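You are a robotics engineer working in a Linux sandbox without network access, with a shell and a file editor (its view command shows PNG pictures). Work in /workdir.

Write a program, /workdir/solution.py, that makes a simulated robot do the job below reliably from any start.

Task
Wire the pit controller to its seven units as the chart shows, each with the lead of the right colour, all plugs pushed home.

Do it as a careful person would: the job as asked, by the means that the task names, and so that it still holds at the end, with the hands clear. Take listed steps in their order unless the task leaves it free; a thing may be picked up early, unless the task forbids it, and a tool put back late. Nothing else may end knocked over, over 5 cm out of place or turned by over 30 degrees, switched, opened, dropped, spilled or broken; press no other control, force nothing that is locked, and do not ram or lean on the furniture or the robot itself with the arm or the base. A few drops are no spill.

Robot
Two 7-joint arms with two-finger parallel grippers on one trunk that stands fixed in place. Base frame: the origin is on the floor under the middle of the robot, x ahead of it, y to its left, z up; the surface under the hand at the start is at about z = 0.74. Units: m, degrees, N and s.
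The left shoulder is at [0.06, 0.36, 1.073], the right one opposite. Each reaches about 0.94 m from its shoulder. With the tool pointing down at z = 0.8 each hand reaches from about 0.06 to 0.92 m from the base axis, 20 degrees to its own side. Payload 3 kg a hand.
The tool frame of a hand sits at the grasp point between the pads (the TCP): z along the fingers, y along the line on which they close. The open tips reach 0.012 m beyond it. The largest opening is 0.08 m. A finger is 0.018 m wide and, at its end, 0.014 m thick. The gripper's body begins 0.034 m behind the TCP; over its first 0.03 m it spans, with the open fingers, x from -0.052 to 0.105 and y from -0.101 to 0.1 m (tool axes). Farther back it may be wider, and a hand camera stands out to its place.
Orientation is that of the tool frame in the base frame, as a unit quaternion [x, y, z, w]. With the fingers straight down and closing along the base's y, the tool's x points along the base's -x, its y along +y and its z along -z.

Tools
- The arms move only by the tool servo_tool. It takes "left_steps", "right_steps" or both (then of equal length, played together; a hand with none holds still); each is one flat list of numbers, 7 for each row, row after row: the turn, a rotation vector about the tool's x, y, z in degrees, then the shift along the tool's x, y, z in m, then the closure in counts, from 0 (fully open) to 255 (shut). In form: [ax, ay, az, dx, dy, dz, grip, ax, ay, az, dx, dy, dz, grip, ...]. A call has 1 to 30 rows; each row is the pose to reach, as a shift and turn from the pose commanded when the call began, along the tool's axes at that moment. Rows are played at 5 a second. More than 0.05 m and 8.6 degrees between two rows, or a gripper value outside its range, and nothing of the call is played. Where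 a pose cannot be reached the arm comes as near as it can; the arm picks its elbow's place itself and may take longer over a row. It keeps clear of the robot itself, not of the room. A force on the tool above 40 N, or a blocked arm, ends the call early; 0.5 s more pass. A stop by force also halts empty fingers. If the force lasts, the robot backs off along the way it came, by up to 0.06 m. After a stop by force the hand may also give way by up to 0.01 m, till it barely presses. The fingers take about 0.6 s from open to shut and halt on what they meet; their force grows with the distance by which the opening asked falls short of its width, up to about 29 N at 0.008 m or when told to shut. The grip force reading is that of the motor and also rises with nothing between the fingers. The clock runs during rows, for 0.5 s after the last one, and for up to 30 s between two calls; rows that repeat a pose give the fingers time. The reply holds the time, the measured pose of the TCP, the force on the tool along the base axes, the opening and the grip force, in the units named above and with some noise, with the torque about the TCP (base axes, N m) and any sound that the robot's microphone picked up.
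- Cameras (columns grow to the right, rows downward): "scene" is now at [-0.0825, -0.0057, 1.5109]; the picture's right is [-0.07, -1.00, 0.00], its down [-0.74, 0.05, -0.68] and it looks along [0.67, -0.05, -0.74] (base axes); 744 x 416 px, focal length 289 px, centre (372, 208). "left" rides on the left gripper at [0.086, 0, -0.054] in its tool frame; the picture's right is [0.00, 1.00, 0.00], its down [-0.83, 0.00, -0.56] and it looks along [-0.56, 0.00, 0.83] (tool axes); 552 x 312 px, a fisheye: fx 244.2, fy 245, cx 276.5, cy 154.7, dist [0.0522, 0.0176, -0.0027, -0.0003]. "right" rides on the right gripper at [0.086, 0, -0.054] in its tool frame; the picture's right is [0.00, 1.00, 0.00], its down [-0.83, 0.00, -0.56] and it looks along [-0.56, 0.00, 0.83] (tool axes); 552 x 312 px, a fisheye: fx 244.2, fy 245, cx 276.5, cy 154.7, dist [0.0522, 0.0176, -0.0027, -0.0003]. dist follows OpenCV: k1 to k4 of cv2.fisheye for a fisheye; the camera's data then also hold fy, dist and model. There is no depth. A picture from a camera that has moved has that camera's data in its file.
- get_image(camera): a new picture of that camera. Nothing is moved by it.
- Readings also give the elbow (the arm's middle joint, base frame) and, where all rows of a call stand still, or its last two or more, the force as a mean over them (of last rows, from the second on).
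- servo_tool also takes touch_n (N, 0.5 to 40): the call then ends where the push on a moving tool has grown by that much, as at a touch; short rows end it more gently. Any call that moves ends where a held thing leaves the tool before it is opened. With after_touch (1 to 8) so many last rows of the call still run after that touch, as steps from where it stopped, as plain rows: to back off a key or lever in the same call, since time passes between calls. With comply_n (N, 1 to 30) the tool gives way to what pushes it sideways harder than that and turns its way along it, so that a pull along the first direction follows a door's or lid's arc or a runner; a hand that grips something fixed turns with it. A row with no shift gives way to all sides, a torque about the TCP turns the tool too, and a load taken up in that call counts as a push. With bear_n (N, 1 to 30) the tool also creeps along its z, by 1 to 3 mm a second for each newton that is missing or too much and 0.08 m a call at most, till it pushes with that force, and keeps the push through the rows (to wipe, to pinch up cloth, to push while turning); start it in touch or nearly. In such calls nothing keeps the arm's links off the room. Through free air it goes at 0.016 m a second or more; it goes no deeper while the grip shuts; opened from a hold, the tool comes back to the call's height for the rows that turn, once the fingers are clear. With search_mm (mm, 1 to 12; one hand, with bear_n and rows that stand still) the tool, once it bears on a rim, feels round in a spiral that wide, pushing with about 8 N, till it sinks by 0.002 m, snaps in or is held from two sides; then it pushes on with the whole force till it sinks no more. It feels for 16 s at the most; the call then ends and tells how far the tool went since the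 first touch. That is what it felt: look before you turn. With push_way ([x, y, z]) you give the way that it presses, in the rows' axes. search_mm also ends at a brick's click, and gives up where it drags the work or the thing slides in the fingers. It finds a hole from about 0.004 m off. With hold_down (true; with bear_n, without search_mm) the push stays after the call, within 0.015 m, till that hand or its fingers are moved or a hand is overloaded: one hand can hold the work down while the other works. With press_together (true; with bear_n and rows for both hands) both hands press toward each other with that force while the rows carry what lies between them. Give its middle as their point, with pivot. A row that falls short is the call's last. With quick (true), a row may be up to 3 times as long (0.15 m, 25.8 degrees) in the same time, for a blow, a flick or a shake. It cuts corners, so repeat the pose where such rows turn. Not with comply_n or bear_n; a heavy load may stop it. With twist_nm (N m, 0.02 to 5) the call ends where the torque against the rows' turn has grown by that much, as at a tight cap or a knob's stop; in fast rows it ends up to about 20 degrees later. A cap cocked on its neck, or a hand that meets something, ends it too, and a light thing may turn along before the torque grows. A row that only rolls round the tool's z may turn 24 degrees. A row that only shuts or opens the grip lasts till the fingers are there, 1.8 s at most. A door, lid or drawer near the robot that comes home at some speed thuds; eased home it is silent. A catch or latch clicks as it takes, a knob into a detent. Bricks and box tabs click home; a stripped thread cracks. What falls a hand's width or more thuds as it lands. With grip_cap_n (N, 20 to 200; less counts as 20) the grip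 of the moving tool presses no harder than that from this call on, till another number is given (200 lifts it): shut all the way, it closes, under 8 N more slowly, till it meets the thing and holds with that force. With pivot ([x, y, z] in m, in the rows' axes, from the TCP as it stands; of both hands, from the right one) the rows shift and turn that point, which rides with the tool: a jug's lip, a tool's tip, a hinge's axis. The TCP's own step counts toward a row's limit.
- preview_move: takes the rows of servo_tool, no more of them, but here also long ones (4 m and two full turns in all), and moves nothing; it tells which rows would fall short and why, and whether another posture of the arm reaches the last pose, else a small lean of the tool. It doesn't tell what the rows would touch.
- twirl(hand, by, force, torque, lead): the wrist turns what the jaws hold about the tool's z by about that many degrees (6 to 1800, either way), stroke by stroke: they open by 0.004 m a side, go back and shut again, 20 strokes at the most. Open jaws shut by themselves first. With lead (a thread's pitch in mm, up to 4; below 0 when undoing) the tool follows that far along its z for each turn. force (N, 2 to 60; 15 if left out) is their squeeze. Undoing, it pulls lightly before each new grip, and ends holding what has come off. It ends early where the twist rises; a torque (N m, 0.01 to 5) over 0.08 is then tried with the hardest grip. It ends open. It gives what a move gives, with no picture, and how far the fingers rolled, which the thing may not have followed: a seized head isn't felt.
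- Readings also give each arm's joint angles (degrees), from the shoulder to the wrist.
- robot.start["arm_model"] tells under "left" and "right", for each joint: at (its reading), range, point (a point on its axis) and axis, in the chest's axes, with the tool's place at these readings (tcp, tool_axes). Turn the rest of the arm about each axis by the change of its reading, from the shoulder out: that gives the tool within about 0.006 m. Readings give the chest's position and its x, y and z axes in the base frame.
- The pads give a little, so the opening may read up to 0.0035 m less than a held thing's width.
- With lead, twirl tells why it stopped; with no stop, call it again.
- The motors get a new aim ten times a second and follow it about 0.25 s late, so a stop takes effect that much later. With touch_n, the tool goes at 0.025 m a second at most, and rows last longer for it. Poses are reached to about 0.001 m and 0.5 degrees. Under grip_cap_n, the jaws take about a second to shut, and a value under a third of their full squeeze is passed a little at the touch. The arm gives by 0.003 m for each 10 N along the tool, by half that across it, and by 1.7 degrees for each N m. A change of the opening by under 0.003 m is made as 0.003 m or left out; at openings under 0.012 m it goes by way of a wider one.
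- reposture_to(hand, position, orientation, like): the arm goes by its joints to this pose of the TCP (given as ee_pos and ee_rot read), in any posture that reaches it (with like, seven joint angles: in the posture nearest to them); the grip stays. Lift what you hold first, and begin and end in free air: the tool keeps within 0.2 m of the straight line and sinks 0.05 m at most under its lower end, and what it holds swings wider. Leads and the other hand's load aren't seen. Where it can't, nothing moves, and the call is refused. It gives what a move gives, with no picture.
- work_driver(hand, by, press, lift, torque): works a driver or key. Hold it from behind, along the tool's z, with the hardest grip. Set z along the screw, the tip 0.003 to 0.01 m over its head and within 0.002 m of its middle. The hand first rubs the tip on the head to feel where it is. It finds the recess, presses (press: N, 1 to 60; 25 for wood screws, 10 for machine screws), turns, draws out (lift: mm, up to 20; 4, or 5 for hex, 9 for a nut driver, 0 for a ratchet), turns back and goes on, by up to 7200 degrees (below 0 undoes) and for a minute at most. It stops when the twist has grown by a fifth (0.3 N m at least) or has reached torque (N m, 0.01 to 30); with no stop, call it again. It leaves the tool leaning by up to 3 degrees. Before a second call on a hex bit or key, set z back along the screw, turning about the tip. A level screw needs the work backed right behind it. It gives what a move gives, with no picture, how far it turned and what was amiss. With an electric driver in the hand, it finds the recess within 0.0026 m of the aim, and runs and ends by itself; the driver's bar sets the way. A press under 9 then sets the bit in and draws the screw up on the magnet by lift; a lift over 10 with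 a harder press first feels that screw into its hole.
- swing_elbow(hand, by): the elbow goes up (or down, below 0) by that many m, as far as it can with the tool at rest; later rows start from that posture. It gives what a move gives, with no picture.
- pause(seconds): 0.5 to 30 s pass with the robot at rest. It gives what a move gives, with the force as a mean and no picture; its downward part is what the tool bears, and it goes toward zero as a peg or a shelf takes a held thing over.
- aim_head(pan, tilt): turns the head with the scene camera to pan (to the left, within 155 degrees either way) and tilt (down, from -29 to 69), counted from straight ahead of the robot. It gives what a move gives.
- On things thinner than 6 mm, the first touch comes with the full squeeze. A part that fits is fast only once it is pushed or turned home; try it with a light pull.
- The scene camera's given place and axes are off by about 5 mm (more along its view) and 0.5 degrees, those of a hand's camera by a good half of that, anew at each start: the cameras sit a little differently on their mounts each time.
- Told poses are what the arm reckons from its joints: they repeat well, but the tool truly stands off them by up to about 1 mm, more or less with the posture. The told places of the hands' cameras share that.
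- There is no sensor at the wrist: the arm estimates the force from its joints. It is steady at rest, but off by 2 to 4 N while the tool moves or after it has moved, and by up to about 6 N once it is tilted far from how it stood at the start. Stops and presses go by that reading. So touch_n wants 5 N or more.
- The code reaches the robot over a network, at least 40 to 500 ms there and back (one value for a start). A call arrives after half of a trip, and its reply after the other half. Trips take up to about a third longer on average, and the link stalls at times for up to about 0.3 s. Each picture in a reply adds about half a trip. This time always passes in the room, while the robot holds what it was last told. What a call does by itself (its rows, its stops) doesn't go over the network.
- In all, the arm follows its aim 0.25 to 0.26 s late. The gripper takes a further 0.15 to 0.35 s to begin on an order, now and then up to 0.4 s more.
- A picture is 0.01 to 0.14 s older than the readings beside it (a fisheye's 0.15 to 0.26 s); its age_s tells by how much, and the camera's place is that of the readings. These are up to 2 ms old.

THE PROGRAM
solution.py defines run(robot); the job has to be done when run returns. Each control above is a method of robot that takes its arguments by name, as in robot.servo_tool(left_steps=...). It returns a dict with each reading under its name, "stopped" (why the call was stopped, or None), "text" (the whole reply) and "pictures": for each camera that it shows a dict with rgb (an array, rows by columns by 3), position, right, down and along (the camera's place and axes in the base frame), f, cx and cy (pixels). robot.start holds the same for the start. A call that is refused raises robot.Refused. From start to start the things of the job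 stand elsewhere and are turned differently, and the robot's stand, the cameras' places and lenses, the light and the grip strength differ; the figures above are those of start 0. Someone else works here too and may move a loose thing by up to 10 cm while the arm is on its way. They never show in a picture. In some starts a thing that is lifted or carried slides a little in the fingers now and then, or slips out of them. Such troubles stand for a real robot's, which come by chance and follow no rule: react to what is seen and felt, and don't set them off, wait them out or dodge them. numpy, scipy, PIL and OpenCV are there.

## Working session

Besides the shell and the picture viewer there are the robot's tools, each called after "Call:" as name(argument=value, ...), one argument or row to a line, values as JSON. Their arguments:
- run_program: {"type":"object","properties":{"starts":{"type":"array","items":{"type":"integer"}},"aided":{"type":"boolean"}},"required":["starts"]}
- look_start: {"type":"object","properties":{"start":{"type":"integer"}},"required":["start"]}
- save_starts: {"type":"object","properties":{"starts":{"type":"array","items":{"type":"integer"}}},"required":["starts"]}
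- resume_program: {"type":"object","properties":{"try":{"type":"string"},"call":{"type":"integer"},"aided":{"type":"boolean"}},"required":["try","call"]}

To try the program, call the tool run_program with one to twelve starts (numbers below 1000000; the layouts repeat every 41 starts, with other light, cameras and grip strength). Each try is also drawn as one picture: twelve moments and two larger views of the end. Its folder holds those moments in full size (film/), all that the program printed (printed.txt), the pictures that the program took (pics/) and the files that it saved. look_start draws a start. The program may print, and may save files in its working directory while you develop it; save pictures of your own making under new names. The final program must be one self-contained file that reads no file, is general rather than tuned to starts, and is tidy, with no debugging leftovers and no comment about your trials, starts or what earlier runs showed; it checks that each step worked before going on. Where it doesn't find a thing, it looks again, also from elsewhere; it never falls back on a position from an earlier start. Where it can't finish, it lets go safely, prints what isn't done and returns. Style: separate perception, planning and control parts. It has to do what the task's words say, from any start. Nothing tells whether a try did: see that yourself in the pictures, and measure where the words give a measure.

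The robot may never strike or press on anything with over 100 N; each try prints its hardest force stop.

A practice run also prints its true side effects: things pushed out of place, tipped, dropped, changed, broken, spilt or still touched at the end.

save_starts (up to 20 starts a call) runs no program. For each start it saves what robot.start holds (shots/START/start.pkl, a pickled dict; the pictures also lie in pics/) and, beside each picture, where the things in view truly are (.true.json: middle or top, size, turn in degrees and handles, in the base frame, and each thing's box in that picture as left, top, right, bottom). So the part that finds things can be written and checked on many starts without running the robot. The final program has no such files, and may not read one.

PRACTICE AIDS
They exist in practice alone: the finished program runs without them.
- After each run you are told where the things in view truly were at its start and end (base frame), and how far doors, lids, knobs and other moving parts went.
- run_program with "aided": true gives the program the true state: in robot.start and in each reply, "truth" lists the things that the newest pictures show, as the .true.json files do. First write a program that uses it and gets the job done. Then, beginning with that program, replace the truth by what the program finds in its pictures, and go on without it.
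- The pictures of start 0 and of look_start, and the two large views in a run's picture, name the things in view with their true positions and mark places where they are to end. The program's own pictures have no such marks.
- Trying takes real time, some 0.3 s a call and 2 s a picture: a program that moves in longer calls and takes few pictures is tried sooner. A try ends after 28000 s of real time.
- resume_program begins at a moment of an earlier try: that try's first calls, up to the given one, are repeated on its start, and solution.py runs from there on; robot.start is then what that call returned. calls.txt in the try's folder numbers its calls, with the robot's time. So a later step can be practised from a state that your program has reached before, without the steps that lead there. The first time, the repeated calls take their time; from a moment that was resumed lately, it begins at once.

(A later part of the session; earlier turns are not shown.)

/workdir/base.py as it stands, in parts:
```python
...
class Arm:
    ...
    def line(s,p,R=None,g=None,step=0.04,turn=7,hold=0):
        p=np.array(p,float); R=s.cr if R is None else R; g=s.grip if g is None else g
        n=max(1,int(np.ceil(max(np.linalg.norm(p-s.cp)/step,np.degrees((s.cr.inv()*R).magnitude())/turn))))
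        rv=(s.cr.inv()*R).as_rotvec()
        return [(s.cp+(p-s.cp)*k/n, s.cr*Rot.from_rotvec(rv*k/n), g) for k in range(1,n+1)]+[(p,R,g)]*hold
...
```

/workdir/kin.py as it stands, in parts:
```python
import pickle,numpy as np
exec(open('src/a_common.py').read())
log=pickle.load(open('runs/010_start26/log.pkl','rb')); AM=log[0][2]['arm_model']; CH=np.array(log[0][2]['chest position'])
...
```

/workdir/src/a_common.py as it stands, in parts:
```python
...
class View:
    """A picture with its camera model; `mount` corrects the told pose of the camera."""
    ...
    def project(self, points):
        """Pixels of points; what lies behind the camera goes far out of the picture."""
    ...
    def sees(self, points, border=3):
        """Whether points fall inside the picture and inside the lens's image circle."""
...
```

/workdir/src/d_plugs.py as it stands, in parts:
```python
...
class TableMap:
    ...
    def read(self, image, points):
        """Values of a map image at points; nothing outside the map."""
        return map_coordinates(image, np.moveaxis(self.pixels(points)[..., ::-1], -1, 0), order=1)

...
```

```bash
cd /workdir && cat src/f_arm.py src/g_job.py
```

```text
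# =============================================================================
# Control: one arm
# =============================================================================

MAX_OPENING = 0.08
ROWS_PER_CALL = 30
UPWARD_GIVE = 0.00005       # per newton of level push on the tilted tool


@dataclass
class Waypoint:
    """A pose of the TCP, the opening on the way there, and the longest step per row."""

    position: np.ndarray
    rotation: Rotation
    opening: float = None
    step: float = 0.045
    rest: int = 0           # rows to stand still on arrival


class Arm:
    """Drives one arm along poses given in the base frame and keeps its latest readings."""

    def __init__(self, robot, name):
        self.robot, self.name = robot, name
        self.sign = 1 if name == "left" else -1
        self.mount = np.zeros(6)
        self.opening = MAX_OPENING
        self.sounds = ""
        self.parked = False
        self._read(robot.start)
        self.home_joints = self.joints
        self._aim_here()

    def _read(self, reply):
        self.position = np.array(reply[f"{self.name}_ee_pos"], float)
        self.rotation = Rotation.from_quat(reply[f"{self.name}_ee_rot"])
        self.joints = np.array(reply[f"{self.name}_joint angles"], float)
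        self.width = reply[f"{self.name}_gripper_width"]
        self.stopped = reply.get("stopped")
        self.sounds += str(reply.get("heard") or "")

    @property
    def wrist_flipped(self):
        return abs(self.joints[4]) > 100 or self.joints[5] < 10

    def _aim_here(self):
        self.aim, self.aim_rotation = self.position, self.rotation

    def _steps(self, poses):
        """Poses as rows: turns and shifts from the commanded pose, in its axes."""
        back = self.aim_rotation.inv()
        rows = [[*(back * rotation).as_rotvec(degrees=True), *back.apply(position - self.aim),
                 255 * (1 - opening / MAX_OPENING)] for position, rotation, opening in poses]
        return {f"{self.name}_steps": [float(v) for row in rows for v in row]}

    def _interpolate(self, waypoints):
        position, rotation, opening = self.aim, self.aim_rotation, self.opening
        poses = []
        for point in waypoints:
            shift = point.position - position
            turn = (rotation.inv() * point.rotation).as_rotvec()
            opening = opening if point.opening is None else point.opening
            count = int(np.ceil(max(1, np.linalg.norm(shift) / point.step,
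                                    np.degrees(np.linalg.norm(turn)) / 7.5)))
            poses += [(position + shift * part, rotation * Rotation.from_rotvec(turn * part), opening)
                      for part in np.arange(1, count + 1) / count]
            poses += poses[-1:] * point.rest
            position, rotation = point.position, point.rotation
        return poses

    def _play(self, poses, **options):
        """One call of the servo; afterwards the aim is again what the robot was last told."""
        self.parked = False
        self._read(self.robot.servo_tool(**self._steps(poses), **options))
        self.aim, self.aim_rotation, self.opening = poses[-1]
        miss = np.linalg.norm(self.position - self.aim)
        twist = np.degrees((self.rotation.inv() * self.aim_rotation).magnitude())
        if self.stopped or miss > 0.0013:
            self.aim = self.position
        if self.stopped or twist > 0.6:
            self.aim_rotation = self.rotation
        return not self.stopped and miss < 0.005 and twist < 3

    def move(self, *waypoints, **options):
        """Go through the waypoints; tells whether the arm got there without a stop."""
        while True:
            poses = self._interpolate(waypoints)
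            if len(poses) <= ROWS_PER_CALL:
                return self._play(poses, **options)
            if not self._play(poses[:ROWS_PER_CALL], **options):
                return False
            waypoints = [Waypoint(*pose) for pose in poses[ROWS_PER_CALL:]]

    def shift(self, offset, opening=None, step=0.045, **options):
        return self.move(Waypoint(self.aim + offset, self.aim_rotation, opening, step), **options)

    def grip(self, opening):
        """Open or shut the fingers on the spot and wait for them."""
        self.move(Waypoint(self.aim, self.aim_rotation, opening, rest=2))

    def _bear(self, way, force, offsets, **options):
        poses = [(self.aim + offset, self.aim_rotation, self.opening) for offset in offsets]
        way = [float(v) for v in self.aim_rotation.inv().apply(way)]
        self._play(poses, bear_n=force, push_way=way, **options)
        self._aim_here()

    def feel_in(self, way, force, search_mm):
        """Bear along a level direction and feel round for a hole."""
        self._bear(way, force, np.zeros((5, 3)), search_mm=search_mm)

    def press(self, way, force, wiggle=0.0):
        """Press along a level direction, aiming as much lower as the arm gives upward under that force."""
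        angles = np.arange(22 if wiggle else 8) * np.pi / 4
        circle = np.outer(np.cos(angles), np.cross(UP, way)) + np.outer(np.sin(angles), UP)
        circle[-2:] = 0
        self._bear(way, force, wiggle * circle - UPWARD_GIVE * force * UP)

    def can_follow(self, poses):
        steps = self._steps([(*pose, self.opening) for pose in poses])
        return "every row is in reach" in self.robot.preview_move(**steps)["text"]

    def rising(self):
        """The waypoint straight above the hand from which it can travel over the table."""
        return Waypoint(np.r_[self.aim[:2], max(self.aim[2], TRAVEL_Z)], self.aim_rotation)

    def park(self):
        """Stand aside, hand open and high, with the arm in its usual posture."""
        if self.parked:
            return
        place, rotation = np.array([0.45, self.sign * 0.50, TABLE_Z + 0.33]), tool_rotation()
        self.move(self.rising(), Waypoint(place, rotation, MAX_OPENING))
        if abs(self.joints - self.home_joints)[[0, 2, 4]].max() > 45:
            try:
                self._read(self.robot.reposture_to(
                    hand=self.name, position=place.tolist(), orientation=rotation.as_quat().tolist(),
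                    like=self.home_joints.tolist()))
                self._aim_here()
            except self.robot.Refused:
                pass
        self.parked = True

    def look(self):
        reply = self.robot.get_image(camera=self.name)
        return View(reply["pictures"][self.name], self.mount)


# =============================================================================
# Control: looking over the bench
# =============================================================================

class JobFailed(Exception):
    pass


def find_row(robot):
    """Rough place of the controller, from the head camera."""
    pan, tilt = robot.start["head pan, tilt"]
    for turn in (None, (0, 45), (pan + 20, tilt), (pan - 20, tilt), (0, 30)):
        if turn:
            robot.aim_head(pan=turn[0], tilt=turn[1])
        row, score = locate_controller(View(robot.get_image(camera="scene")["pictures"]["scene"]))
        if score > 0.55:
            return row
    raise JobFailed("the controller was not found")


def survey(robot, arms, offset):
    """Measure the row and the cameras, read the chart and find the plugs; None if that fails."""
    row = find_row(robot)
    poses = ((0.25, 0.15, 0.32, 0, -10), (0.30, 0.09, 0.12, 0, 30), (0.22, 0.13, 0.12, -35, 15),
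             (0.10, 0.13, 0.16, 0, -5), (0.06, 0.09, 0.12, 0, 30), (0.05, 0.13, 0.12, 30, 15),
             (0.06, 0.04, 0.46, 0, 20))
    views = {}
    for arm in arms:
        views[arm.name] = []
        for side, out, height, heading, tilt in poses:
            arm.move(Waypoint(row.point(arm.sign * (side + offset), out + abs(offset), TABLE_Z + height),
                              tool_rotation(arm.sign * heading, tilt), rest=1))
            views[arm.name].append(arm.look())
        arm.park()
    overviews, unit_views, _, _, port_views, _, chart_views = zip(*views.values())
    row, _ = max((locate_controller(view, near=row) for view in port_views), key=lambda found: found[1])
    unit_sides = find_unit_sockets(unit_views, row)
    if len(unit_sides) != len(PORTS):
        return None
    row, unit_sides, mounts, errors = fit_row({name: seen[1:-1] for name, seen in views.items()}, row, unit_sides)
    if any(len(error) < 30 or np.median(abs(error)) > 1.0 for error in errors.values()):
        return None
    for arm in arms:
        arm.mount = mounts[arm.name]
        for view in views[arm.name]:
            view.set_mount(arm.mount)
    labels = [unit_label(unit_views + port_views, row, side) for side in unit_sides]
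    chart = next(filter(None, (read_chart(view, row, labels) for view in chart_views)), None)
    if chart is None:
        return None
    bench = Bench(row)
    tables = [TableMap(view, row) for view in overviews]
    for port, port_side, (colour, unit) in zip(PORTS, port_sides(), chart):
        bench.sockets[colour] = (port_side, unit_sides[unit])
        bench.names.update({port_side: f"port {port}", unit_sides[unit]: f"the unit for port {port}"})
        bench.loose[colour] = max((table.plugs(colour)[:2] for table in tables),
                                  key=lambda plugs: sum(plug.score for plug in plugs))
    return bench


# =============================================================================
# Control: moving plugs
# =============================================================================

TOUCH_N = 6
SNAG_N = 10
FEEL_N = 12
PUSH_N = 24
HARD_PUSH_N = 30
PLUG_WIDTHS = (0.0125, 0.0215)      # what the fingers read on a body, lying flat or on its edge
NOTHING_WIDTH = 0.0015
CLOSE_LOOK, WIDE_LOOK = 0.25, 0.34  # distances of the hand camera


def on_body(arm):
    return PLUG_WIDTHS[0] < arm.width < PLUG_WIDTHS[1]


class Wirer:
    """Takes the loose plugs to their sockets, with one arm at work at a time."""

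    def __init__(self, arms, bench):
        self.arms, self.bench, self.row = arms, bench, bench.row

    # ---- looking ------------------------------------------------------------

    def _call_up(self, arm):
        for other in self.arms:
            if other is not arm:
                other.park()

    def _arms_for(self, spot, goal):
        """The arms in the order of their fitness to take a plug from a spot to a goal."""
        rotation = tool_rotation(self.row.heading, INSERT_TILT)

        def unfitness(arm):
            both = strain(arm.sign, (spot, rotation), (goal, rotation))
            if both < 1:
                return both - 0.3 * (not arm.parked) * (both < 0.85)
            return 1 + strain(arm.sign, (spot, tool_rotation()))

        return sorted(self.arms, key=unfitness)

    def _look_down(self, arm, spot, distance):
        self._call_up(arm)
        lookout = Waypoint(*lookout_pose(arm.sign, self.row, spot, distance), MAX_OPENING, rest=1)
        if not arm.move(arm.rising(), lookout) or arm.wrist_flipped:
            arm.park()
            arm.move(lookout)
        return TableMap(arm.look(), self.row, self.bench.seated)

    def _look_over(self, side, arm=None):
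        """A map of the table's whole depth round this side."""
        spot = self.row.point(side, 0.19, AXIS_Z)
        return self._look_down(arm or self._arms_for(spot, spot)[0], spot, WIDE_LOOK)

    def _search(self, colour):
        """Look along the table till all loose plugs of a lead are known, or everything has been seen."""
        sockets = self.bench.open_sockets(colour)
        near = np.mean([self.row.side(plug.centre) for plug in self.bench.loose[colour]] or self.bench.sockets[colour])
        for side in [near, *sorted((0.45, 0.22, 0.0, -0.22, -0.45), key=lambda side: abs(side - near))]:
            if len(self.bench.loose[colour]) < len(sockets):
                self.bench.note(self._look_over(side), colour)

    def _find(self, colour, plan_step):
        """Look till the plug that `plan_step()` chooses is seen from close above; the step and the map, or None."""
        for _ in range(5):
            self._search(colour)
            expected = self.bench.loose[colour] and plan_step()
            if not expected:
                return None
            table = self._look_down(self._arms_for_step(expected)[0], expected.plug.centre, CLOSE_LOOK)
            self.bench.forget(expected.plug)
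            remembered = list(self.bench.loose[colour])
            self.bench.note(table, colour)
            step = self.bench.loose[colour] and plan_step()
            if step and step.plug not in remembered and np.linalg.norm(step.plug.centre - expected.plug.centre) < 0.06:
                return step, table
        return None

    # ---- choosing an arm and a grasp ----------------------------------------

    def _arms_for_step(self, step):
        goal = step.goal if step.socket is None else self.row.point(step.socket, BODY_LENGTH)
        return self._arms_for(step.plug.centre, goal)

    def _first_in_reach(self, arm, options):
        """The first pair of grasp and place that the arm can follow through, if need be from a fresh posture."""
        while options:
            self._call_up(arm)
            for grasp, place in options:
                position, rotation = grasp.pose
                route = grasp.route(self.row, place, self.bench.other_end(grasp.plug))
                if arm.can_follow([(np.r_[position[:2], TRAVEL_Z], rotation), grasp.pose, *route, grasp.carrying(place)]):
                    return arm, grasp, place
            if arm.parked:
                break
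            arm.park()
        return None

    def _plan_insertion(self, step, table, failed, tolerance):
        place = at_socket(self.row, step.plug.colour, step.socket, 0.0)
        grasps = rank_grasps(table, self.bench.seated, inserting_grasps(step.plug, step.socket), failed)
        by_turn = {grasp.turn: grasp for grasp in reversed(grasps) if grasp.cost < tolerance}
        for arm in self._arms_for_step(step):
            plan = self._first_in_reach(arm, [
                (grasp, place) for grasp in sorted(by_turn.values(), key=lambda grasp: grasp.cost)
                if strain(arm.sign, grasp.pose, grasp.carrying(place)) < 1])
            if plan:
                return plan
        return None

    def _handy_places(self, step, table):
        """Free places, the best first, counting also how well the plug can be taken on from there."""
        rated = []
        for cost, place in free_places(self.bench, table, step)[:150]:
            pose = Grasp(place, BODY_LENGTH, 0, INSERT_TILT, 0.03, 0.002).pose
            onward = [pose] if step.socket is None else [pose, (self.row.point(step.socket, BODY_LENGTH), pose[1])]
            effort = min(strain(arm.sign, *onward) for arm in self.arms)
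            if np.linalg.norm(place.centre - step.plug.centre) > 0.02 or abs(wrap(step.plug.heading - place.heading)) > 30:
                rated.append((cost + min(4 * max(effort - 0.8, 0), 1.5)
                              + 1.5 * (not hand_is_free(self.row, self.bench.seated, *pose, 0.03)), place))
        return [place for _, place in sorted(rated, key=lambda pair: pair[0])]

    def _resting_place(self, arm, grasp, places):
        """The first place at which this arm can lay the plug down, pointing at the row as far as the wrist allows."""
        for place in places:
            if grasp.reversed:
                turned = np.sign(wrap(grasp.plug.heading - self.row.heading))
                place = replace(place, heading=self.row.heading + 80 * turned)
            pose = grasp.carrying(place)
            if strain(arm.sign, pose) < 0.97 and hand_is_free(self.row, self.bench.seated, *pose, grasp.opening):
                return place
        return None

    def _plan_shift(self, step, table, failed):
        grasps = rank_grasps(table, self.bench.seated, shifting_grasps(step.plug), failed)
        arms = self._arms_for(step.plug.centre, step.goal)
        places = self._handy_places(step, self._look_over(self.row.side(step.goal), arms[0]))
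        for arm in arms:
            options = ((grasp, self._resting_place(arm, grasp, places))
                       for grasp in grasps if strain(arm.sign, grasp.pose) < 1)
            plan = self._first_in_reach(arm, list(itertools.islice((pair for pair in options if pair[1]), 8)))
            if plan:
                return plan
        return None

    # ---- handling a plug ----------------------------------------------------

    def _close_at(self, arm, pose, opening):
        """Come down to a pose and shut the fingers; how much higher the hand stands, or None if it was stopped."""
        self._call_up(arm)
        position, rotation = pose
        if not arm.move(arm.rising(), Waypoint(np.r_[position[:2], TRAVEL_Z], rotation, opening),
                        Waypoint(position + 0.045 * UP, rotation, step=0.03)):
            return None
        arm.move(Waypoint(position, rotation, step=0.005), touch_n=TOUCH_N)
        raised = arm.position[2] - position[2]
        if raised > 0.005:
            return None
        arm.grip(0.0)
        return raised

    def _let_go(self, arm, opening):
        arm.grip(max(opening, arm.width + 0.008 * on_body(arm)))
        arm.move(arm.rising())

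    def _carry(self, arm, *poses):
        """Move with a plug in hand, stopping at a snag; tells whether it got there, still held."""
        return arm.move(*(Waypoint(*pose) for pose in poses), touch_n=SNAG_N) and arm.width > NOTHING_WIDTH

    def _take_along(self, arm, grasp, place, *onward):
        arm.shift(0.005 * UP)
        return self._carry(arm, *grasp.route(self.row, place, self.bench.other_end(grasp.plug)), *onward)

    def _put_down(self, arm, grasp, place):
        """Lay the held plug down at a place, or right below the hand if it can't get there."""
        position, rotation = grasp.carrying(place)
        if arm.width > NOTHING_WIDTH:
            if not self._carry(arm, (np.r_[arm.aim[:2], max(arm.aim[2], CARRY_Z)], arm.aim_rotation),
                               (np.r_[position[:2], CARRY_Z], rotation)):
                position, rotation = np.r_[arm.aim[:2], position[2]], arm.aim_rotation
            arm.move(Waypoint(position + 0.001 * UP, rotation, step=0.005), touch_n=TOUCH_N)
        self.bench.forget(grasp.plug)
        self.bench.loose[place.colour].append(replace(place, centre=np.r_[arm.position[:2], AXIS_Z], score=0.7))
        self._let_go(arm, grasp.opening)

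    def _holds(self, arm, grasp):
        """Whether the fingers, which point at the row, are on the body of a plug of the right colour."""
        left, z = np.meshgrid(np.linspace(-0.005, 0.005, 9), np.linspace(0.001, 0.006, 5))
        back = (arm.position + (grasp.depth - BODY_LENGTH) * self.row.inward + left[..., None] * self.row.leftward
                + (z[..., None] - grasp.rise) * UP)
        side, out = np.meshgrid(self.row.side(arm.position) + np.linspace(-0.1, 0.1, 41), np.linspace(0.02, 0.08, 13))
        return on_body(arm) and held_colour(arm.look(), back, self.row.point(side, out, TABLE_Z)) == grasp.plug.colour

    def _insert(self, arm, grasp, side):
        """Push the held plug home; tells whether it snapped in. If not, it is drawn back."""
        arm.sounds = ""
        arm.move(Waypoint(*grasp.carrying(at_socket(self.row, "", side, -0.002)), step=0.004), touch_n=5)
        if on_body(arm):
            arm.feel_in(self.row.inward, FEEL_N, search_mm=6)
        for force, wiggle in ((PUSH_N, 0.0), (HARD_PUSH_N, 0.0015)):
            if on_body(arm):
                arm.press(self.row.inward, force, wiggle)
            if "snap" in arm.sounds:
                return True
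        gap = self.row.out(arm.position) - grasp.depth
        arm.shift((gap - LONG_PIN - 0.015) * self.row.inward, step=0.005)
        return False

    def _leave_seated(self, arm):
        """Open the fingers just enough and draw them up from between the neighbouring plugs."""
        arm.grip(max(arm.width + 0.008, 0.023))
        clear = arm.aim - 0.006 * self.row.inward + 0.03 * UP
        arm.move(Waypoint(clear, arm.aim_rotation, step=0.015),
                 Waypoint(clear - 0.02 * self.row.inward + 0.04 * UP, arm.aim_rotation))

    def _plug_in(self, arm, grasp, place):
        """Take the plug to its socket and push it home; where that fails, lay it back."""
        side = min(self.bench.sockets[place.colour], key=lambda side: abs(side - self.row.side(place.centre)))
        raised = self._close_at(arm, grasp.pose, grasp.opening)
        if raised is None or not on_body(arm):
            self._let_go(arm, grasp.opening)
            return False
        on_edge = max(arm.width - BODY_WIDTH, 0.0) / 2
        held = replace(grasp, clearance=grasp.clearance + raised * (raised > 0.0012) - on_edge)
        ready = held.carrying(at_socket(self.row, "", side, LONG_PIN + 0.008))
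        if self._take_along(arm, grasp, place, ready, ready) and self._holds(arm, held) and self._insert(arm, held, side):
            self.bench.seated[side] = arm.width
            self.bench.forget(grasp.plug)
            self._leave_seated(arm)
            return True
        self._put_down(arm, grasp, grasp.plug)
        return False

    def _shift(self, arm, grasp, place):
        """Move a plug to another place on the table; tells whether it was caught."""
        if self._close_at(arm, grasp.pose, grasp.opening) is None or arm.width < NOTHING_WIDTH:
            self._let_go(arm, grasp.opening)
            return False
        self._take_along(arm, grasp, place)
        self._put_down(arm, grasp, place)
        return True

    # ---- the steps of the job -----------------------------------------------

    def wire(self, colour, tries=12):
        """Get the plugs of a lead home; tells whether both are."""
        failed, shifts = [], 0
        for _ in range(tries):
            found = self.bench.open_sockets(colour) and self._find(colour, lambda: next_step(self.bench, colour))
            if not found:
                break
            step, table = found
            plan = step.socket is not None and self._plan_insertion(step, table, failed, 1.2 + shifts)
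            if plan and self._plug_in(*plan):
                failed, shifts = [], 0
                continue
            if not plan:
                plan = self._plan_shift(step, table, failed)
                if not plan:
                    break
                shifts += self._shift(*plan)
            failed.append(plan[1])
        return not self.bench.open_sockets(colour)

    def make_room(self, order):
        """Set aside the plugs of the later leads on which the first lead of this order would come to lie."""
        def step_aside(colour):
            plug = min(self.bench.loose[colour], key=lambda plug: self.bench.clearance(order[0], plug.centre))
            if self.bench.clearance(order[0], plug.centre) < IN_THE_WAY:
                return Step(plug, plug.centre, keep_clear_of=order[:order.index(colour)])
            return None

        if len(order) > 1:
            table = self._look_over(np.mean(self.bench.sockets[order[0]]))
            for colour in order:
                self.bench.note(table, colour)
        for colour in order[1:]:
            failed = []
            while len(failed) < 5 and self.bench.loose[colour] and step_aside(colour):
                found = self._find(colour, lambda: step_aside(colour))
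                plan = found and self._plan_shift(*found, failed)
                if not plan:
                    break
                self._shift(*plan)
                failed.append(plan[1])

    def press_home(self, side):
        """Take hold of a seated plug and press it till it gives no more; a missing one is struck off."""
        grasp = Grasp(None, BODY_LENGTH + 0.002, 0, INSERT_TILT, max(self.bench.seated[side] + 0.008, 0.023), 0.003)
        pose = grasp.carrying(at_socket(self.row, "", side, 0.0))
        arm = self._arms_for(pose[0], pose[0])[0]
        for _ in range(6):
            if self._close_at(arm, pose, grasp.opening) is None:
                arm.move(arm.rising())
                return
            if arm.width < PLUG_WIDTHS[0]:
                del self.bench.seated[side]
                self._leave_seated(arm)
                return
            before = self.row.out(arm.position)
            arm.press(self.row.inward, PUSH_N)
            given = before - self.row.out(arm.position)
            self._leave_seated(arm)
            if given < 0.003:
                return


# =============================================================================
# The job
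# =============================================================================

def wire_all(arms, bench, rounds=3):
    wirer = Wirer(arms, bench)
    for _ in range(rounds):
        order = wiring_order(bench, [colour for colour in bench.sockets if bench.open_sockets(colour)])
        if not order:
            return
        put_off = []
        while order:
            wirer.make_room(order + put_off)
            colour = order.pop(0)
            if not wirer.wire(colour):
                put_off.append(colour)
        for colour in put_off:
            wirer.wire(colour)
        for side in sorted(bench.seated):
            wirer.press_home(side)


def stand_clear(arm):
    """Lay down whatever the hand still holds, and park it."""
    if NOTHING_WIDTH < arm.width < PLUG_WIDTHS[1] and arm.opening == 0:
        arm.shift((TABLE_Z + 0.02 - arm.aim[2]) * UP, step=0.005, touch_n=TOUCH_N)
        arm.grip(arm.width + 0.008)
    arm.park()


def run(robot):
    arms = [Arm(robot, "left"), Arm(robot, "right")]
    bench = None
    try:
        for arm in arms:
            arm.park()
        bench = next(filter(None, (survey(robot, arms, offset) for offset in (0.0, 0.02, -0.02))), None)
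        if bench is None:
            raise JobFailed("the sockets or the chart could not be made out")
        wire_all(arms, bench)
    except (JobFailed, robot.Refused) as error:
        print(f"Stopped: {error}")
    for arm in arms:
        stand_clear(arm)
    if bench is None:
        print("Not done: no lead is wired.")
        return
    missing = [f"{colour} plug in {bench.names[side]}" for colour in bench.sockets for side in bench.open_sockets(colour)]
    print("Not done: " + ", ".join(missing) + "." if missing else "All plugs are home.")
```

```bash
cd /workdir && cat src/dbg.py build.sh tr.sh && cat ov.py | head -50 && ls runs | tail -20 && ls shots/9 shots/9/pics && nproc
```

```text
import pickle as _pickle, time as _time, functools as _ft, traceback as _tb
_TR=open('trace.txt','w')
def _fmt(v):
    if isinstance(v,Plug): return f'{v.colour}(s{_ROW[0].side(v.centre):.3f} o{_ROW[0].out(v.centre):.3f} h{v.heading:.0f} q{v.score:.2f})' if _ROW else 'plug'
    if isinstance(v,Grasp): return f'G(d{v.depth*1000:.0f} turn{v.turn:.0f} tilt{v.tilt:.0f} w{v.opening*1000:.0f} z{v.clearance*1000:.0f} c{v.cost:.2f})'
    if isinstance(v,Step): return f'{_fmt(v.plug)}>'+(f'S{v.socket:.3f}' if v.socket is not None else 'aside' if v.keep_clear_of else _fmt(v.goal))
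    if isinstance(v,Arm): return v.name
    if isinstance(v,(TableMap,Waypoint,Rotation,View,Bench)) or callable(v): return '.'
    if isinstance(v,np.ndarray) and v.shape==(3,) and _ROW: return f'[s{_ROW[0].side(v):.3f} o{_ROW[0].out(v):.3f} z{v[2]:.3f}]'
    if isinstance(v,np.ndarray): return '.'
    if isinstance(v,list) and v and isinstance(v[0],Grasp): return f'failed{len(v)}'
    if isinstance(v,(list,tuple)): return '('+' '.join(_fmt(x) for x in v[:7] if _fmt(x)!='.')+')'
    if isinstance(v,(float,np.floating)): return f'{v:.4f}'
    return str(v)[:60]
_ROW=[]
def _trace(owner,name):
    f=getattr(owner,name) if owner else globals()[name]
    @_ft.wraps(f)
    def g(*a,**k):
        n=len(REC.log)
        if owner is Wirer and not _ROW: _ROW.append(a[0].row)
        r=f(*a,**k)
        arm=next((x for x in a if isinstance(x,Arm)),None)
        ex=f' | w{arm.width*1000:.1f} {_fmt(arm.position)} {arm.sounds[-30:]} {str(arm.stopped)[:50] if arm.stopped else ""}' if arm else ''
        print(f'{n}-{len(REC.log)-1} t{REC.t:.0f} {name}',' '.join(_fmt(x) for x in a[1 if owner else 0:] if _fmt(x)!='.'),'->',_fmt(r),ex,file=_TR,flush=True)
        return r
    if owner: setattr(owner,name,g)
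    else: globals()[name]=g
for _n in [n for n in vars(Wirer) if not n.startswith('__') and n not in ('_call_up','_arms_for','_arms_for_step','_resting_place','_handy_places','_first_in_reach','_look_down','_look_over','_search','_leave_seated','_let_go','_take_along')]: _trace(Wirer,_n)
for _n in ('wiring_order','survey'): _trace(None,_n)
class _Recorder:
    def __init__(self, robot):
        self._r=robot; self.start=robot.start; self.Refused=robot.Refused; self.log=[('start',{},robot.start)]; self.t=0
    def __getattr__(self,name):
        f=getattr(self._r,name)
        def call(**kw):
            try: r=f(**kw)
            except Exception as e:
                print('REFUSED',name,e,file=_TR,flush=True); raise
            self.t=r.get('time_s',self.t); self.log.append((name,kw,r)); return r
        return call
_run=run
def run(robot):
    global REC
    REC=rec=_Recorder(robot)
    try: _run(rec)
    finally:
        _pickle.dump(rec.log,open('log.pkl','wb'))
        if _ROW: _pickle.dump(((_ROW[0].x,_ROW[0].y,_ROW[0].heading),{a.name:a.mount for a in _ARMS}),open('cal.pkl','wb'))
_ARMS=[]
_ai=Arm.__init__
def _ai2(self,*a): _ai(self,*a); _ARMS.append(self)
Arm.__init__=_ai2
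#!/bin/bash
cd /workdir
cat src/[a-g]_*.py > solution.py
[ "$1" = final ] || cat src/dbg.py >> solution.py
python3 -m py_compile solution.py && wc -l solution.py
#!/bin/bash
# tr.sh RUN [all]: short trace, one line per operation
python3 - "$@" <<'P'
import sys,re
L=open(f'/workdir/runs/{sys.argv[1]}/trace.txt').read().split('\n'); cur=''; out=[]
def sh(s): return re.sub(r'(?<![0-9])0\.([0-9])',r'.\1',s).replace('turn0 ','').replace('tilt30 ','').replace('tilt0','V').replace('stopped in row','STOP')
for l in L:
    m=re.match(r'(\d+)-(\d+) t(\d+) (\w+) (.*?)-> (.*)',l)
    if not m:
        if l: out.append((1,l[:150]))
        continue
    a,b,t,n,args,res=m.groups(); r=res.split('|')[0].strip(); ex=res.split('|')[1] if '|' in res else ''
    ex=re.sub(r'stopped in row.*','STOP',ex).replace('snap','').strip()
    if n=='wiring_order': out.append((1,r))
    elif n=='_find':
        if cur: out.append((1,cur))
        cur=f'{a} {r.strip("()")}' if r!='None' else f'{a} {args} notfound'; bad=r=='None'
    elif n=='_close_at' and r=='None': cur+=f' close!{ex}'; bad=1
    elif n=='_close_at' and not (12.5<float(ex.split()[0][1:])<15.5): cur+=' '+ex.split()[0]
    elif n in('_carry','_holds','_insert') and r=='False': cur+=f' {n}!{ex}'; bad=1
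    elif n=='_plan_shift' and r=='None': cur+=' noplan'; bad=1
    elif n in('_plug_in','_shift'):
        g=re.search(r'G\((.*?)\)',args)[1]; g=re.sub(r' w\d+','',g)
        cur+=f' {n[1:5]} {args[0]} {g}'+(' to '+re.search(r'\((s\S+ o\S+)',args.split(')',1)[1])[1] if n=='_shift' else '')+('' if r=='True' else ' FAIL')
        out.append((bad or r!='True' or n=='_shift',cur)); cur=''
    elif n=='press_home':
        if cur.strip(): out.append((1,f'{a} press {args}{cur}'))
        cur=''
    elif n=='wire' and r=='False': out.append((1,cur+f' == {args} failed')); cur=''
ok=0
for bad,s in out:
    if bad or len(sys.argv)>2: print((f'[{ok} ok] ' if ok else '')+sh(s)); ok=0
    else: ok+=1
print(f'[{ok} ok]')
P
import json,glob,numpy as np,pickle
import collections
J=json.load(open(glob.glob('shots/0/pics/*scene*.true.json')[0])); 
T=J if isinstance(J,list) else J.get('things',J)
print([t for t in T if 'lead' in t['name']][0])
002_start1
004_start0
005_start0
006_start0
007_start0
008_start0
009_start0
009_start14
009_start21
009_start26
009_start29
009_start5
009_start9
010_start0
010_start26
010_start5
011_start14
011_start26
011_start5
011_start9
shots/9:
pics
start.pkl

shots/9/pics:
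000_left.json
000_left.png
000_left.true.json
000_right.json
000_right.png
000_right.true.json
000_scene.json
000_scene.png
000_scene.true.json
2
```

```bash
cd /workdir && python3 -c "
import json
d=json.load(open('shots/9/pics/000_scene.true.json'))
print(type(d))
for t in (d if isinstance(d,list) else d.get('things',d)):
    print(json.dumps(t)[:700])
"; cat hv.py mont.py
```

```text
<class 'dict'>
{"name": "black lead", "centre": [0.53, 0.033, 0.743], "corners": [[0.635, 0.023, 0.747], [0.627, 0.076, 0.747], [0.447, 0.044, 0.742], [0.451, 0.0, 0.742]], "top_z": 0.748, "box": [355, 195, 377, 240]}
{"name": "black plug", "centre": [0.658, 0.081, 0.747], "size": [0.015, 0.015, 0.068], "yaw": -81.0, "tilt": 90, "foot_top_z": [0.74, 0.755], "box": [353, 184, 358, 197]}
{"name": "black plug", "centre": [0.667, 0.028, 0.747], "size": [0.015, 0.015, 0.068], "yaw": -81.0, "tilt": 90, "foot_top_z": [0.74, 0.755], "box": [367, 183, 372, 196]}
{"name": "red lead", "centre": [0.539, -0.256, 0.744], "corners": [[0.644, -0.247, 0.747], [0.627, -0.196, 0.747], [0.455, -0.268, 0.742], [0.466, -0.303, 0.742]], "top_z": 0.748, "box": [429, 195, 467, 238]}
{"name": "red plug", "centre": [0.657, -0.186, 0.747], "size": [0.015, 0.015, 0.068], "yaw": -71.0, "tilt": 90, "foot_top_z": [0.74, 0.755], "box": [421, 185, 430, 198]}
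{"name": "red plug", "centre": [0.675, -0.237, 0.747], "size": [0.015, 0.015, 0.068], "yaw": -72.0, "tilt": 90, "foot_top_z": [0.74, 0.755], "box": [434, 183, 443, 195]}
{"name": "yellow lead", "centre": [0.579, 0.27, 0.743], "corners": [[0.681, 0.241, 0.747], [0.682, 0.295, 0.747], [0.496, 0.292, 0.742], [0.504, 0.246, 0.742]], "top_z": 0.748, "box": [289, 185, 315, 226]}
{"name": "yellow plug", "centre": [0.714, 0.294, 0.747], "size": [0.015, 0.015, 0.068], "yaw": -91.0, "tilt": 90, "foot_top_z": [0.74, 0.755], "box": [299, 173, 305, 185]}
{"name": "yellow plug", "centre": [0.713, 0.24, 0.747], "size": [0.015, 0.015, 0.068], "yaw": -91.0, "tilt": 90, "foot_top_z": [0.74, 0.755], "box": [313, 174, 318, 186]}
{"name": "purple lead", "centre": [0.459, -0.353, 0.742], "corners": [[0.564, -0.353, 0.747], [0.383, -0.311, 0.739], [0.379, -0.358, 0.739], [0.55, -0.406, 0.747]], "top_z": 0.748, "box": [470, 211, 491, 260]}
{"name": "purple plug", "centre": [0.595, -0.362, 0.747], "size": [0.015, 0.015, 0.068], "yaw": -105.0, "tilt": 90, "foot_top_z": [0.74, 0.755], "box": [473, 198, 478, 212]}
{"name": "purple plug", "centre": [0.581, -0.414, 0.747], "size": [0.015, 0.015, 0.068], "yaw": -105.0, "tilt": 90, "foot_top_z": [0.74, 0.755], "box": [488, 201, 493, 215]}
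{"name": "green lead", "centre": [0.595, -0.324, 0.744], "corners": [[0.7, -0.323, 0.748], [0.522, -0.28, 0.744], [0.511, -0.323, 0.748], [0.689, -0.374, 0.747]], "top_z": 0.748, "box": [454, 185, 474, 224]}
{"name": "green plug", "centre": [0.723, -0.328, 0.747], "size": [0.015, 0.015, 0.052], "yaw": -102.0, "tilt": 90, "foot_top_z": [0.74, 0.755], "box": [457, 176, 462, 185]}
{"name": "green plug", "centre": [0.713, -0.38, 0.747], "size": [0.015, 0.015, 0.052], "yaw": -105.0, "tilt": 90, "foot_top_z": [0.74, 0.755], "box": [471, 178, 476, 187]}
{"name": "blue lead", "centre": [0.62, 0.166, 0.743], "corners": [[0.724, 0.183, 0.747], [0.539, 0.195, 0.742], [0.536, 0.155, 0.742], [0.719, 0.129, 0.747]], "top_z": 0.748, "box": [319, 178, 344, 217]}
"""hv.py RUN [calls|hover|gun] : montage of hand pictures by call index"""
import pickle,cv2,numpy as np,sys
d=sys.argv[1]; log=pickle.load(open(f'runs/{d}/log.pkl','rb'))
P=[(i,c,p,r) for i,(n,kw,r) in enumerate(log) if n=='get_image' for c,p in r['pictures'].items() if c!='scene']
mode=sys.argv[2]
if mode=='hover': P=[x for x in P if x[0]>33 and x[2]['position'][2]>0.85]
elif mode=='gun': P=[x for x in P if x[0]>33 and x[2]['position'][2]<0.85]
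else: P=[min(P,key=lambda x:abs(x[0]-k)) for k in eval(mode)]
if len(sys.argv)>3: P=eval('P['+sys.argv[3]+']')
ims=[]
for i,c,p,r in P:
    im=p['rgb'][::-1,::-1]
    im=(im[20:170,186:366] if mode=='gun' else im[40:,46:506] if mode=='hover' else im).copy()
    cv2.putText(im,f'{i}{c[0]}',(3,13),0,.5,(255,0,0),1); ims.append(im)
cols=8 if mode=='gun' else 3 if mode=='hover' or len(ims)>4 else 2
while len(ims)%cols: ims.append(ims[0]*0)
cv2.imwrite('v/m0.png',np.vstack([np.hstack(ims[j:j+cols]) for j in range(0,len(ims),cols)])[...,::-1])
import pickle, cv2, numpy as np, sys, json
ims=[]
for i in range(16,40):
    s=pickle.load(open(f'shots/{i}/start.pkl','rb'))
    im=s['pictures']['scene']['rgb'][30:310,170:590]
    im=cv2.resize(im,None,fx=1.15,fy=1.15,interpolation=cv2.INTER_CUBIC)
    cv2.putText(im,str(i),(5,25),0,1,(255,0,0),2)
    ims.append(im)
for k in range(0,24,12):
    m=np.vstack([np.hstack(ims[k+j:k+j+4]) for j in (0,4,8)])
    cv2.imwrite(f'v/m{k//12}.png',m[...,::-1])
names={}
for i in range(40):
    al={}
    for c in ('scene','left','right'):
        for t in json.load(open(f'shots/{i}/pics/000_{c}.true.json'))['things']:
            al[(t['name'],tuple(t.get('centre',t.get('top'))))]=t
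    for (n,c),t in al.items():
        names.setdefault(n,[]).append((i,t))
for n,v in names.items():
    C=np.array([t['centre'] for i,t in v])
    print(n,len(v),C.min(0),C.max(0), set(tuple(t.get('size',())) for i,t in v), (min(t['yaw'] for i,t in v),max(t['yaw'] for i,t in v)) if 'yaw' in v[0][1] else '')
```

```bash
cd /workdir && cat > ov.py <<'E'
import json,glob,numpy as np,cv2
COL=dict(black=(0,0,0),red=(0,0,255),yellow=(0,200,220),purple=(200,0,160),green=(0,160,0),blue=(255,80,0),white=(170,170,170))
ims=[]
for i in range(40):
    al={}
    for c in ('scene','left','right'):
        for t in json.load(open(f'shots/{i}/pics/000_{c}.true.json'))['things']:
            al[(t['name'],tuple(t.get('centre',t.get('top'))))]=t
    T=list(al.values())
    if i==0: print(sorted(set(t['name'] for t in T)))
    ctl=[t for t in T if 'controller' in t['name']][0]
    fx=ctl['centre'][0]-min(ctl['size'][:2])/2; fy=ctl['centre'][1]
    im=np.full((150,380,3),255,np.uint8)
    def px(p): return (int((0.55-(p[1]-fy))*345*16),int((fx-p[0]+0.03)*345*16))
    cv2.line(im,px((fx,fy+.5)),px((fx,fy-.5)),(120,120,120),1,cv2.LINE_AA,4)
    for t in T:
        n=t['name'].split()
        if n[0] in COL and n[1]=='lead':
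            cv2.polylines(im,[np.array([px(p) for p in t['corners']])],True,COL[n[0]],1,cv2.LINE_AA,4)
        if n[0] in COL and n[1]=='plug':
            a=np.radians(t['yaw']+90); d=np.array([np.cos(a),np.sin(a)])*t['size'][2]/2; c=np.array(t['centre'][:2])
            cv2.line(im,px(c-d),px(c+d),COL[n[0]],3,cv2.LINE_AA,4)
    cv2.putText(im,str(i),(2,145),0,.5,(0,0,0),1); im[-1]=0; im[:,-1]=0
    ims.append(im)
cv2.imwrite('v/m0.png',np.vstack([np.hstack(ims[j:j+4]) for j in range(0,40,4)]))
E
python3 ov.py
```

```text
['black lead', 'black plug', 'blue lead', 'green lead', 'green plug', 'purple lead', 'purple plug', 'red lead', 'red plug', 'yellow lead', 'yellow plug']Traceback (most recent call last):
  File "/workdir/ov.py", line 11, in <module>
    ctl=[t for t in T if 'controller' in t['name']][0]
        ~~~~~~~~~~~~~~~~~~~~~~~~~~~~~~~~~~~~~~~~~~~^^^
IndexError: list index out of range
```

View /workdir/v/m0.png

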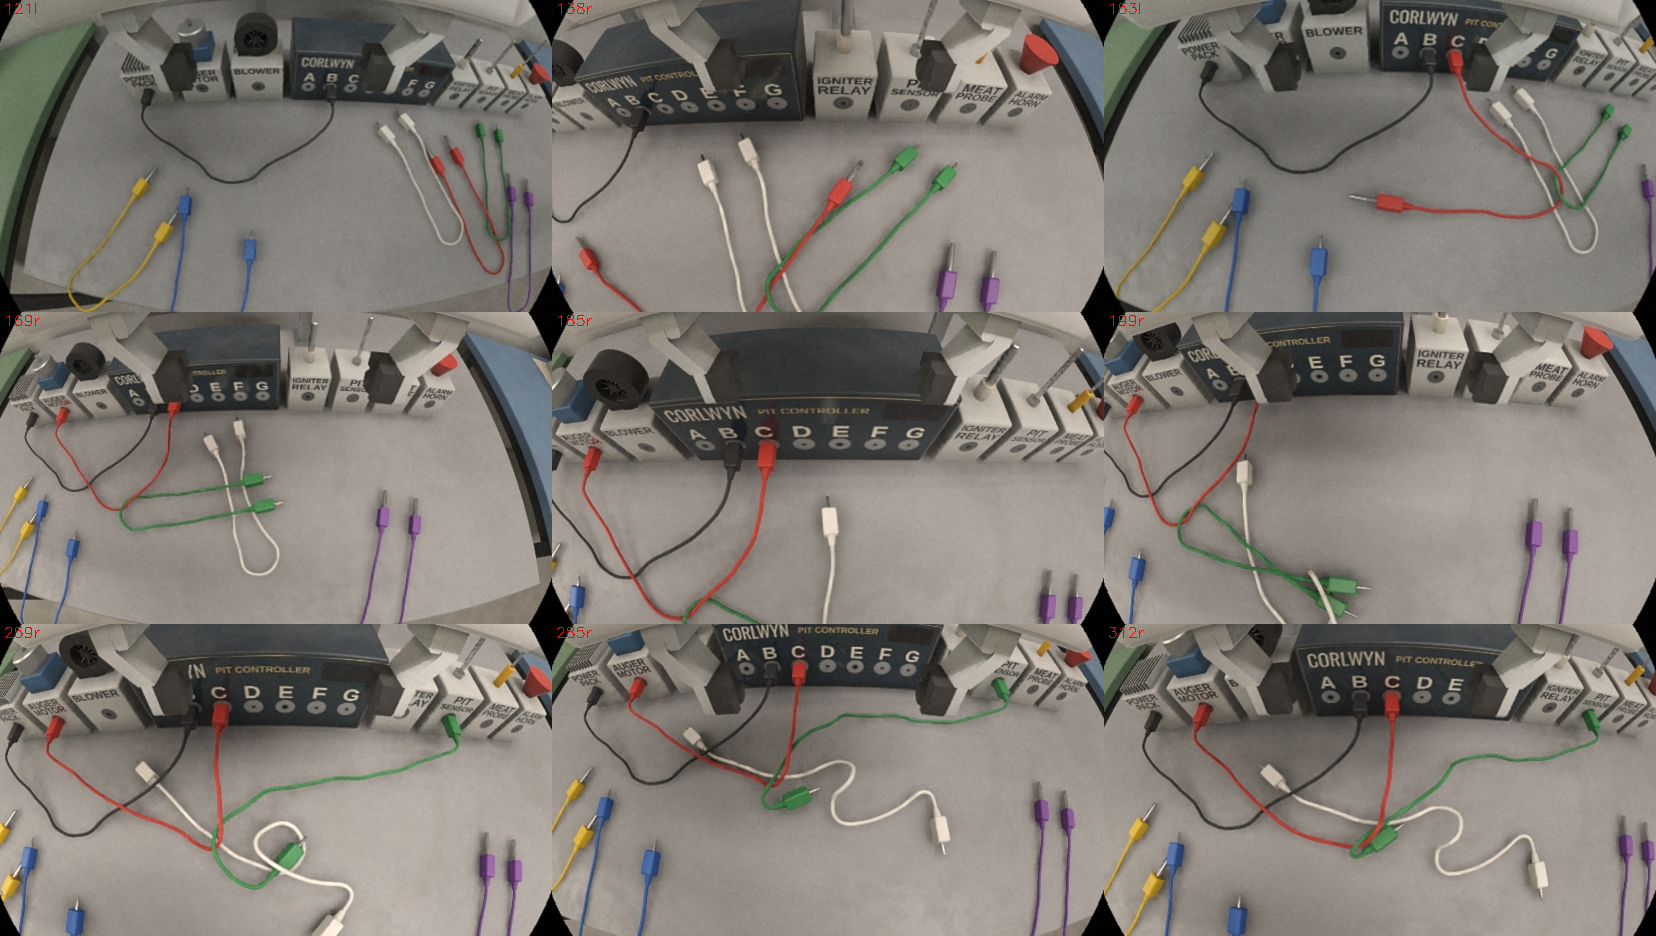

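```bash
cd /workdir && python3 - <<'E'
s=open('ov.py').read()
s=s.replace("""    ctl=[t for t in T if 'controller' in t['name']][0]
    fx=ctl['centre'][0]-min(ctl['size'][:2])/2; fy=ctl['centre'][1]
""","""    P=np.array([t['centre'] for t in T if 'plug' in t['name']]); fx=P[:,0].max()+0.04; fy=P[:,1].mean()
""")
open('ov.py','w').write(s)
E
python3 ov.py
```

```text
['black lead', 'black plug', 'blue lead', 'green lead', 'green plug', 'purple lead', 'purple plug', 'red lead', 'red plug', 'yellow lead', 'yellow plug']
```

View /workdir/v/m0.png

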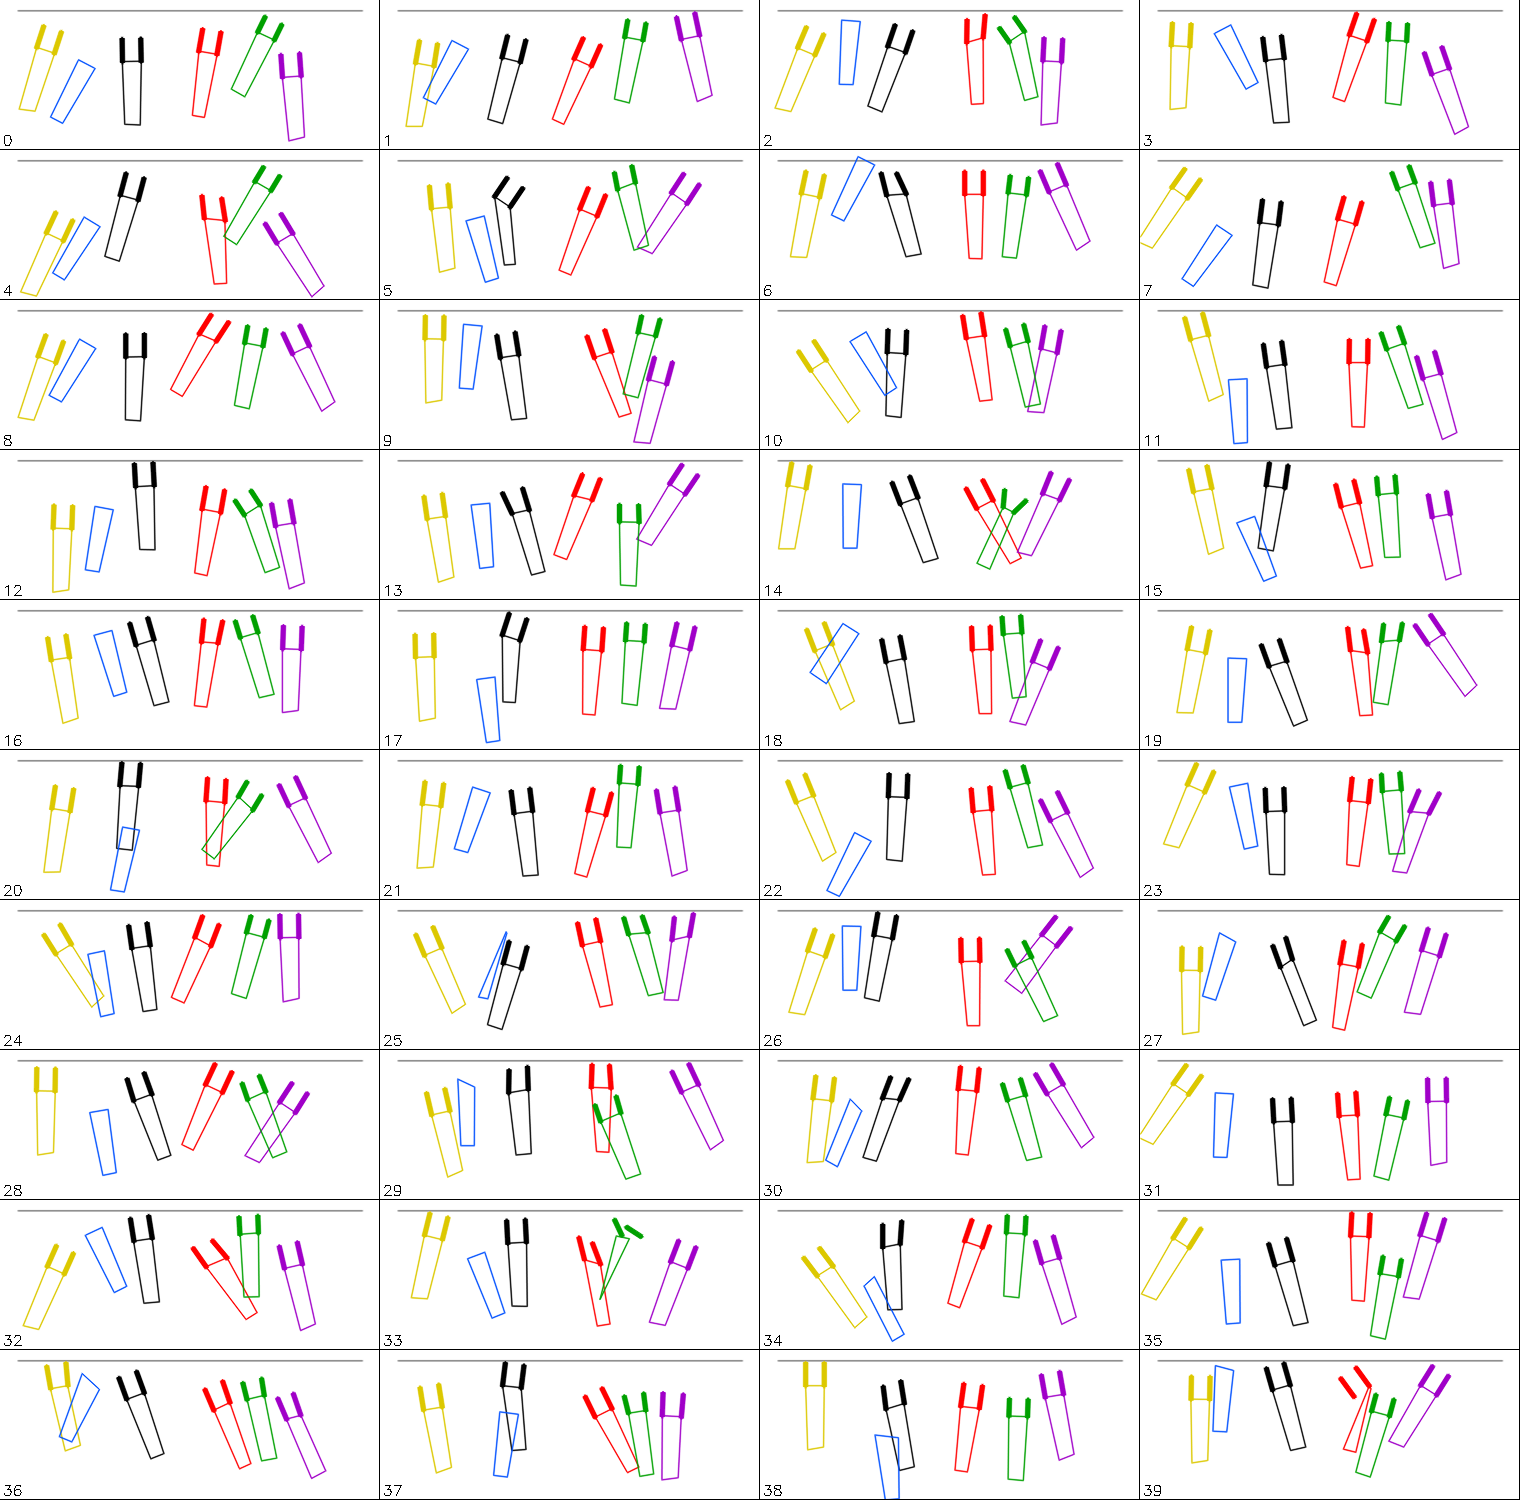

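```bash
cd /workdir && cat > ov2.py <<'E'
import json,pickle,numpy as np,cv2,sys
exec(open('src/a_common.py').read())
def segs(c): c=np.array(c)[:,:2]; return [(c[i],c[(i+1)%4]) for i in range(4)]
def inter(a,b,c,d):
    M=np.array([b-a,c-d]).T
    if abs(np.linalg.det(M))<1e-9: return None
    t,u=np.linalg.solve(M,c-a)
    return a+t*(b-a) if 0<=t<=1 and 0<=u<=1 else None
ims=[]
for i in range(40):
    s=pickle.load(open(f'shots/{i}/start.pkl','rb'))
    al={}
    for c in ('scene','left','right'):
        for t in json.load(open(f'shots/{i}/pics/000_{c}.true.json'))['things']:
            if 'lead' in t['name']: al[t['name']]=t
    for a,b in itertools.combinations(al,2):
        X=[p for s1 in segs(al[a]['corners']) for s2 in segs(al[b]['corners']) for p in [inter(*s1,*s2)] if p is not None]
        if not X: continue
        c=np.r_[np.mean(X,axis=0),0.744]
        vs=[View(s['pictures'][k]) for k in ('left','right')]
        v=min(vs,key=lambda v:np.linalg.norm(v.origin-c)+10*(not v.sees(c,20)))
        if not v.sees(c,10): continue
        gx,gy=np.meshgrid(np.linspace(.06,-.06,260),np.linspace(.06,-.06,260),indexing='ij')
        im=cv2.remap(v.rgb,*[v.project(c+np.stack([gx,gy,0*gx],-1)).astype(np.float32)[...,k] for k in (0,1)],cv2.INTER_CUBIC)
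        im=np.clip(im*140/np.median(im),0,255).astype(np.uint8).copy()
        cv2.putText(im,str(i),(2,15),0,.6,(0,0,0),1); ims.append(im)
while len(ims)%6: ims.append(ims[0]*0)
cv2.imwrite('v/m0.png',np.vstack([np.hstack(ims[j:j+6]) for j in range(0,len(ims),6)])[...,::-1])
E
python3 ov2.py
```

```text
(no output)
```

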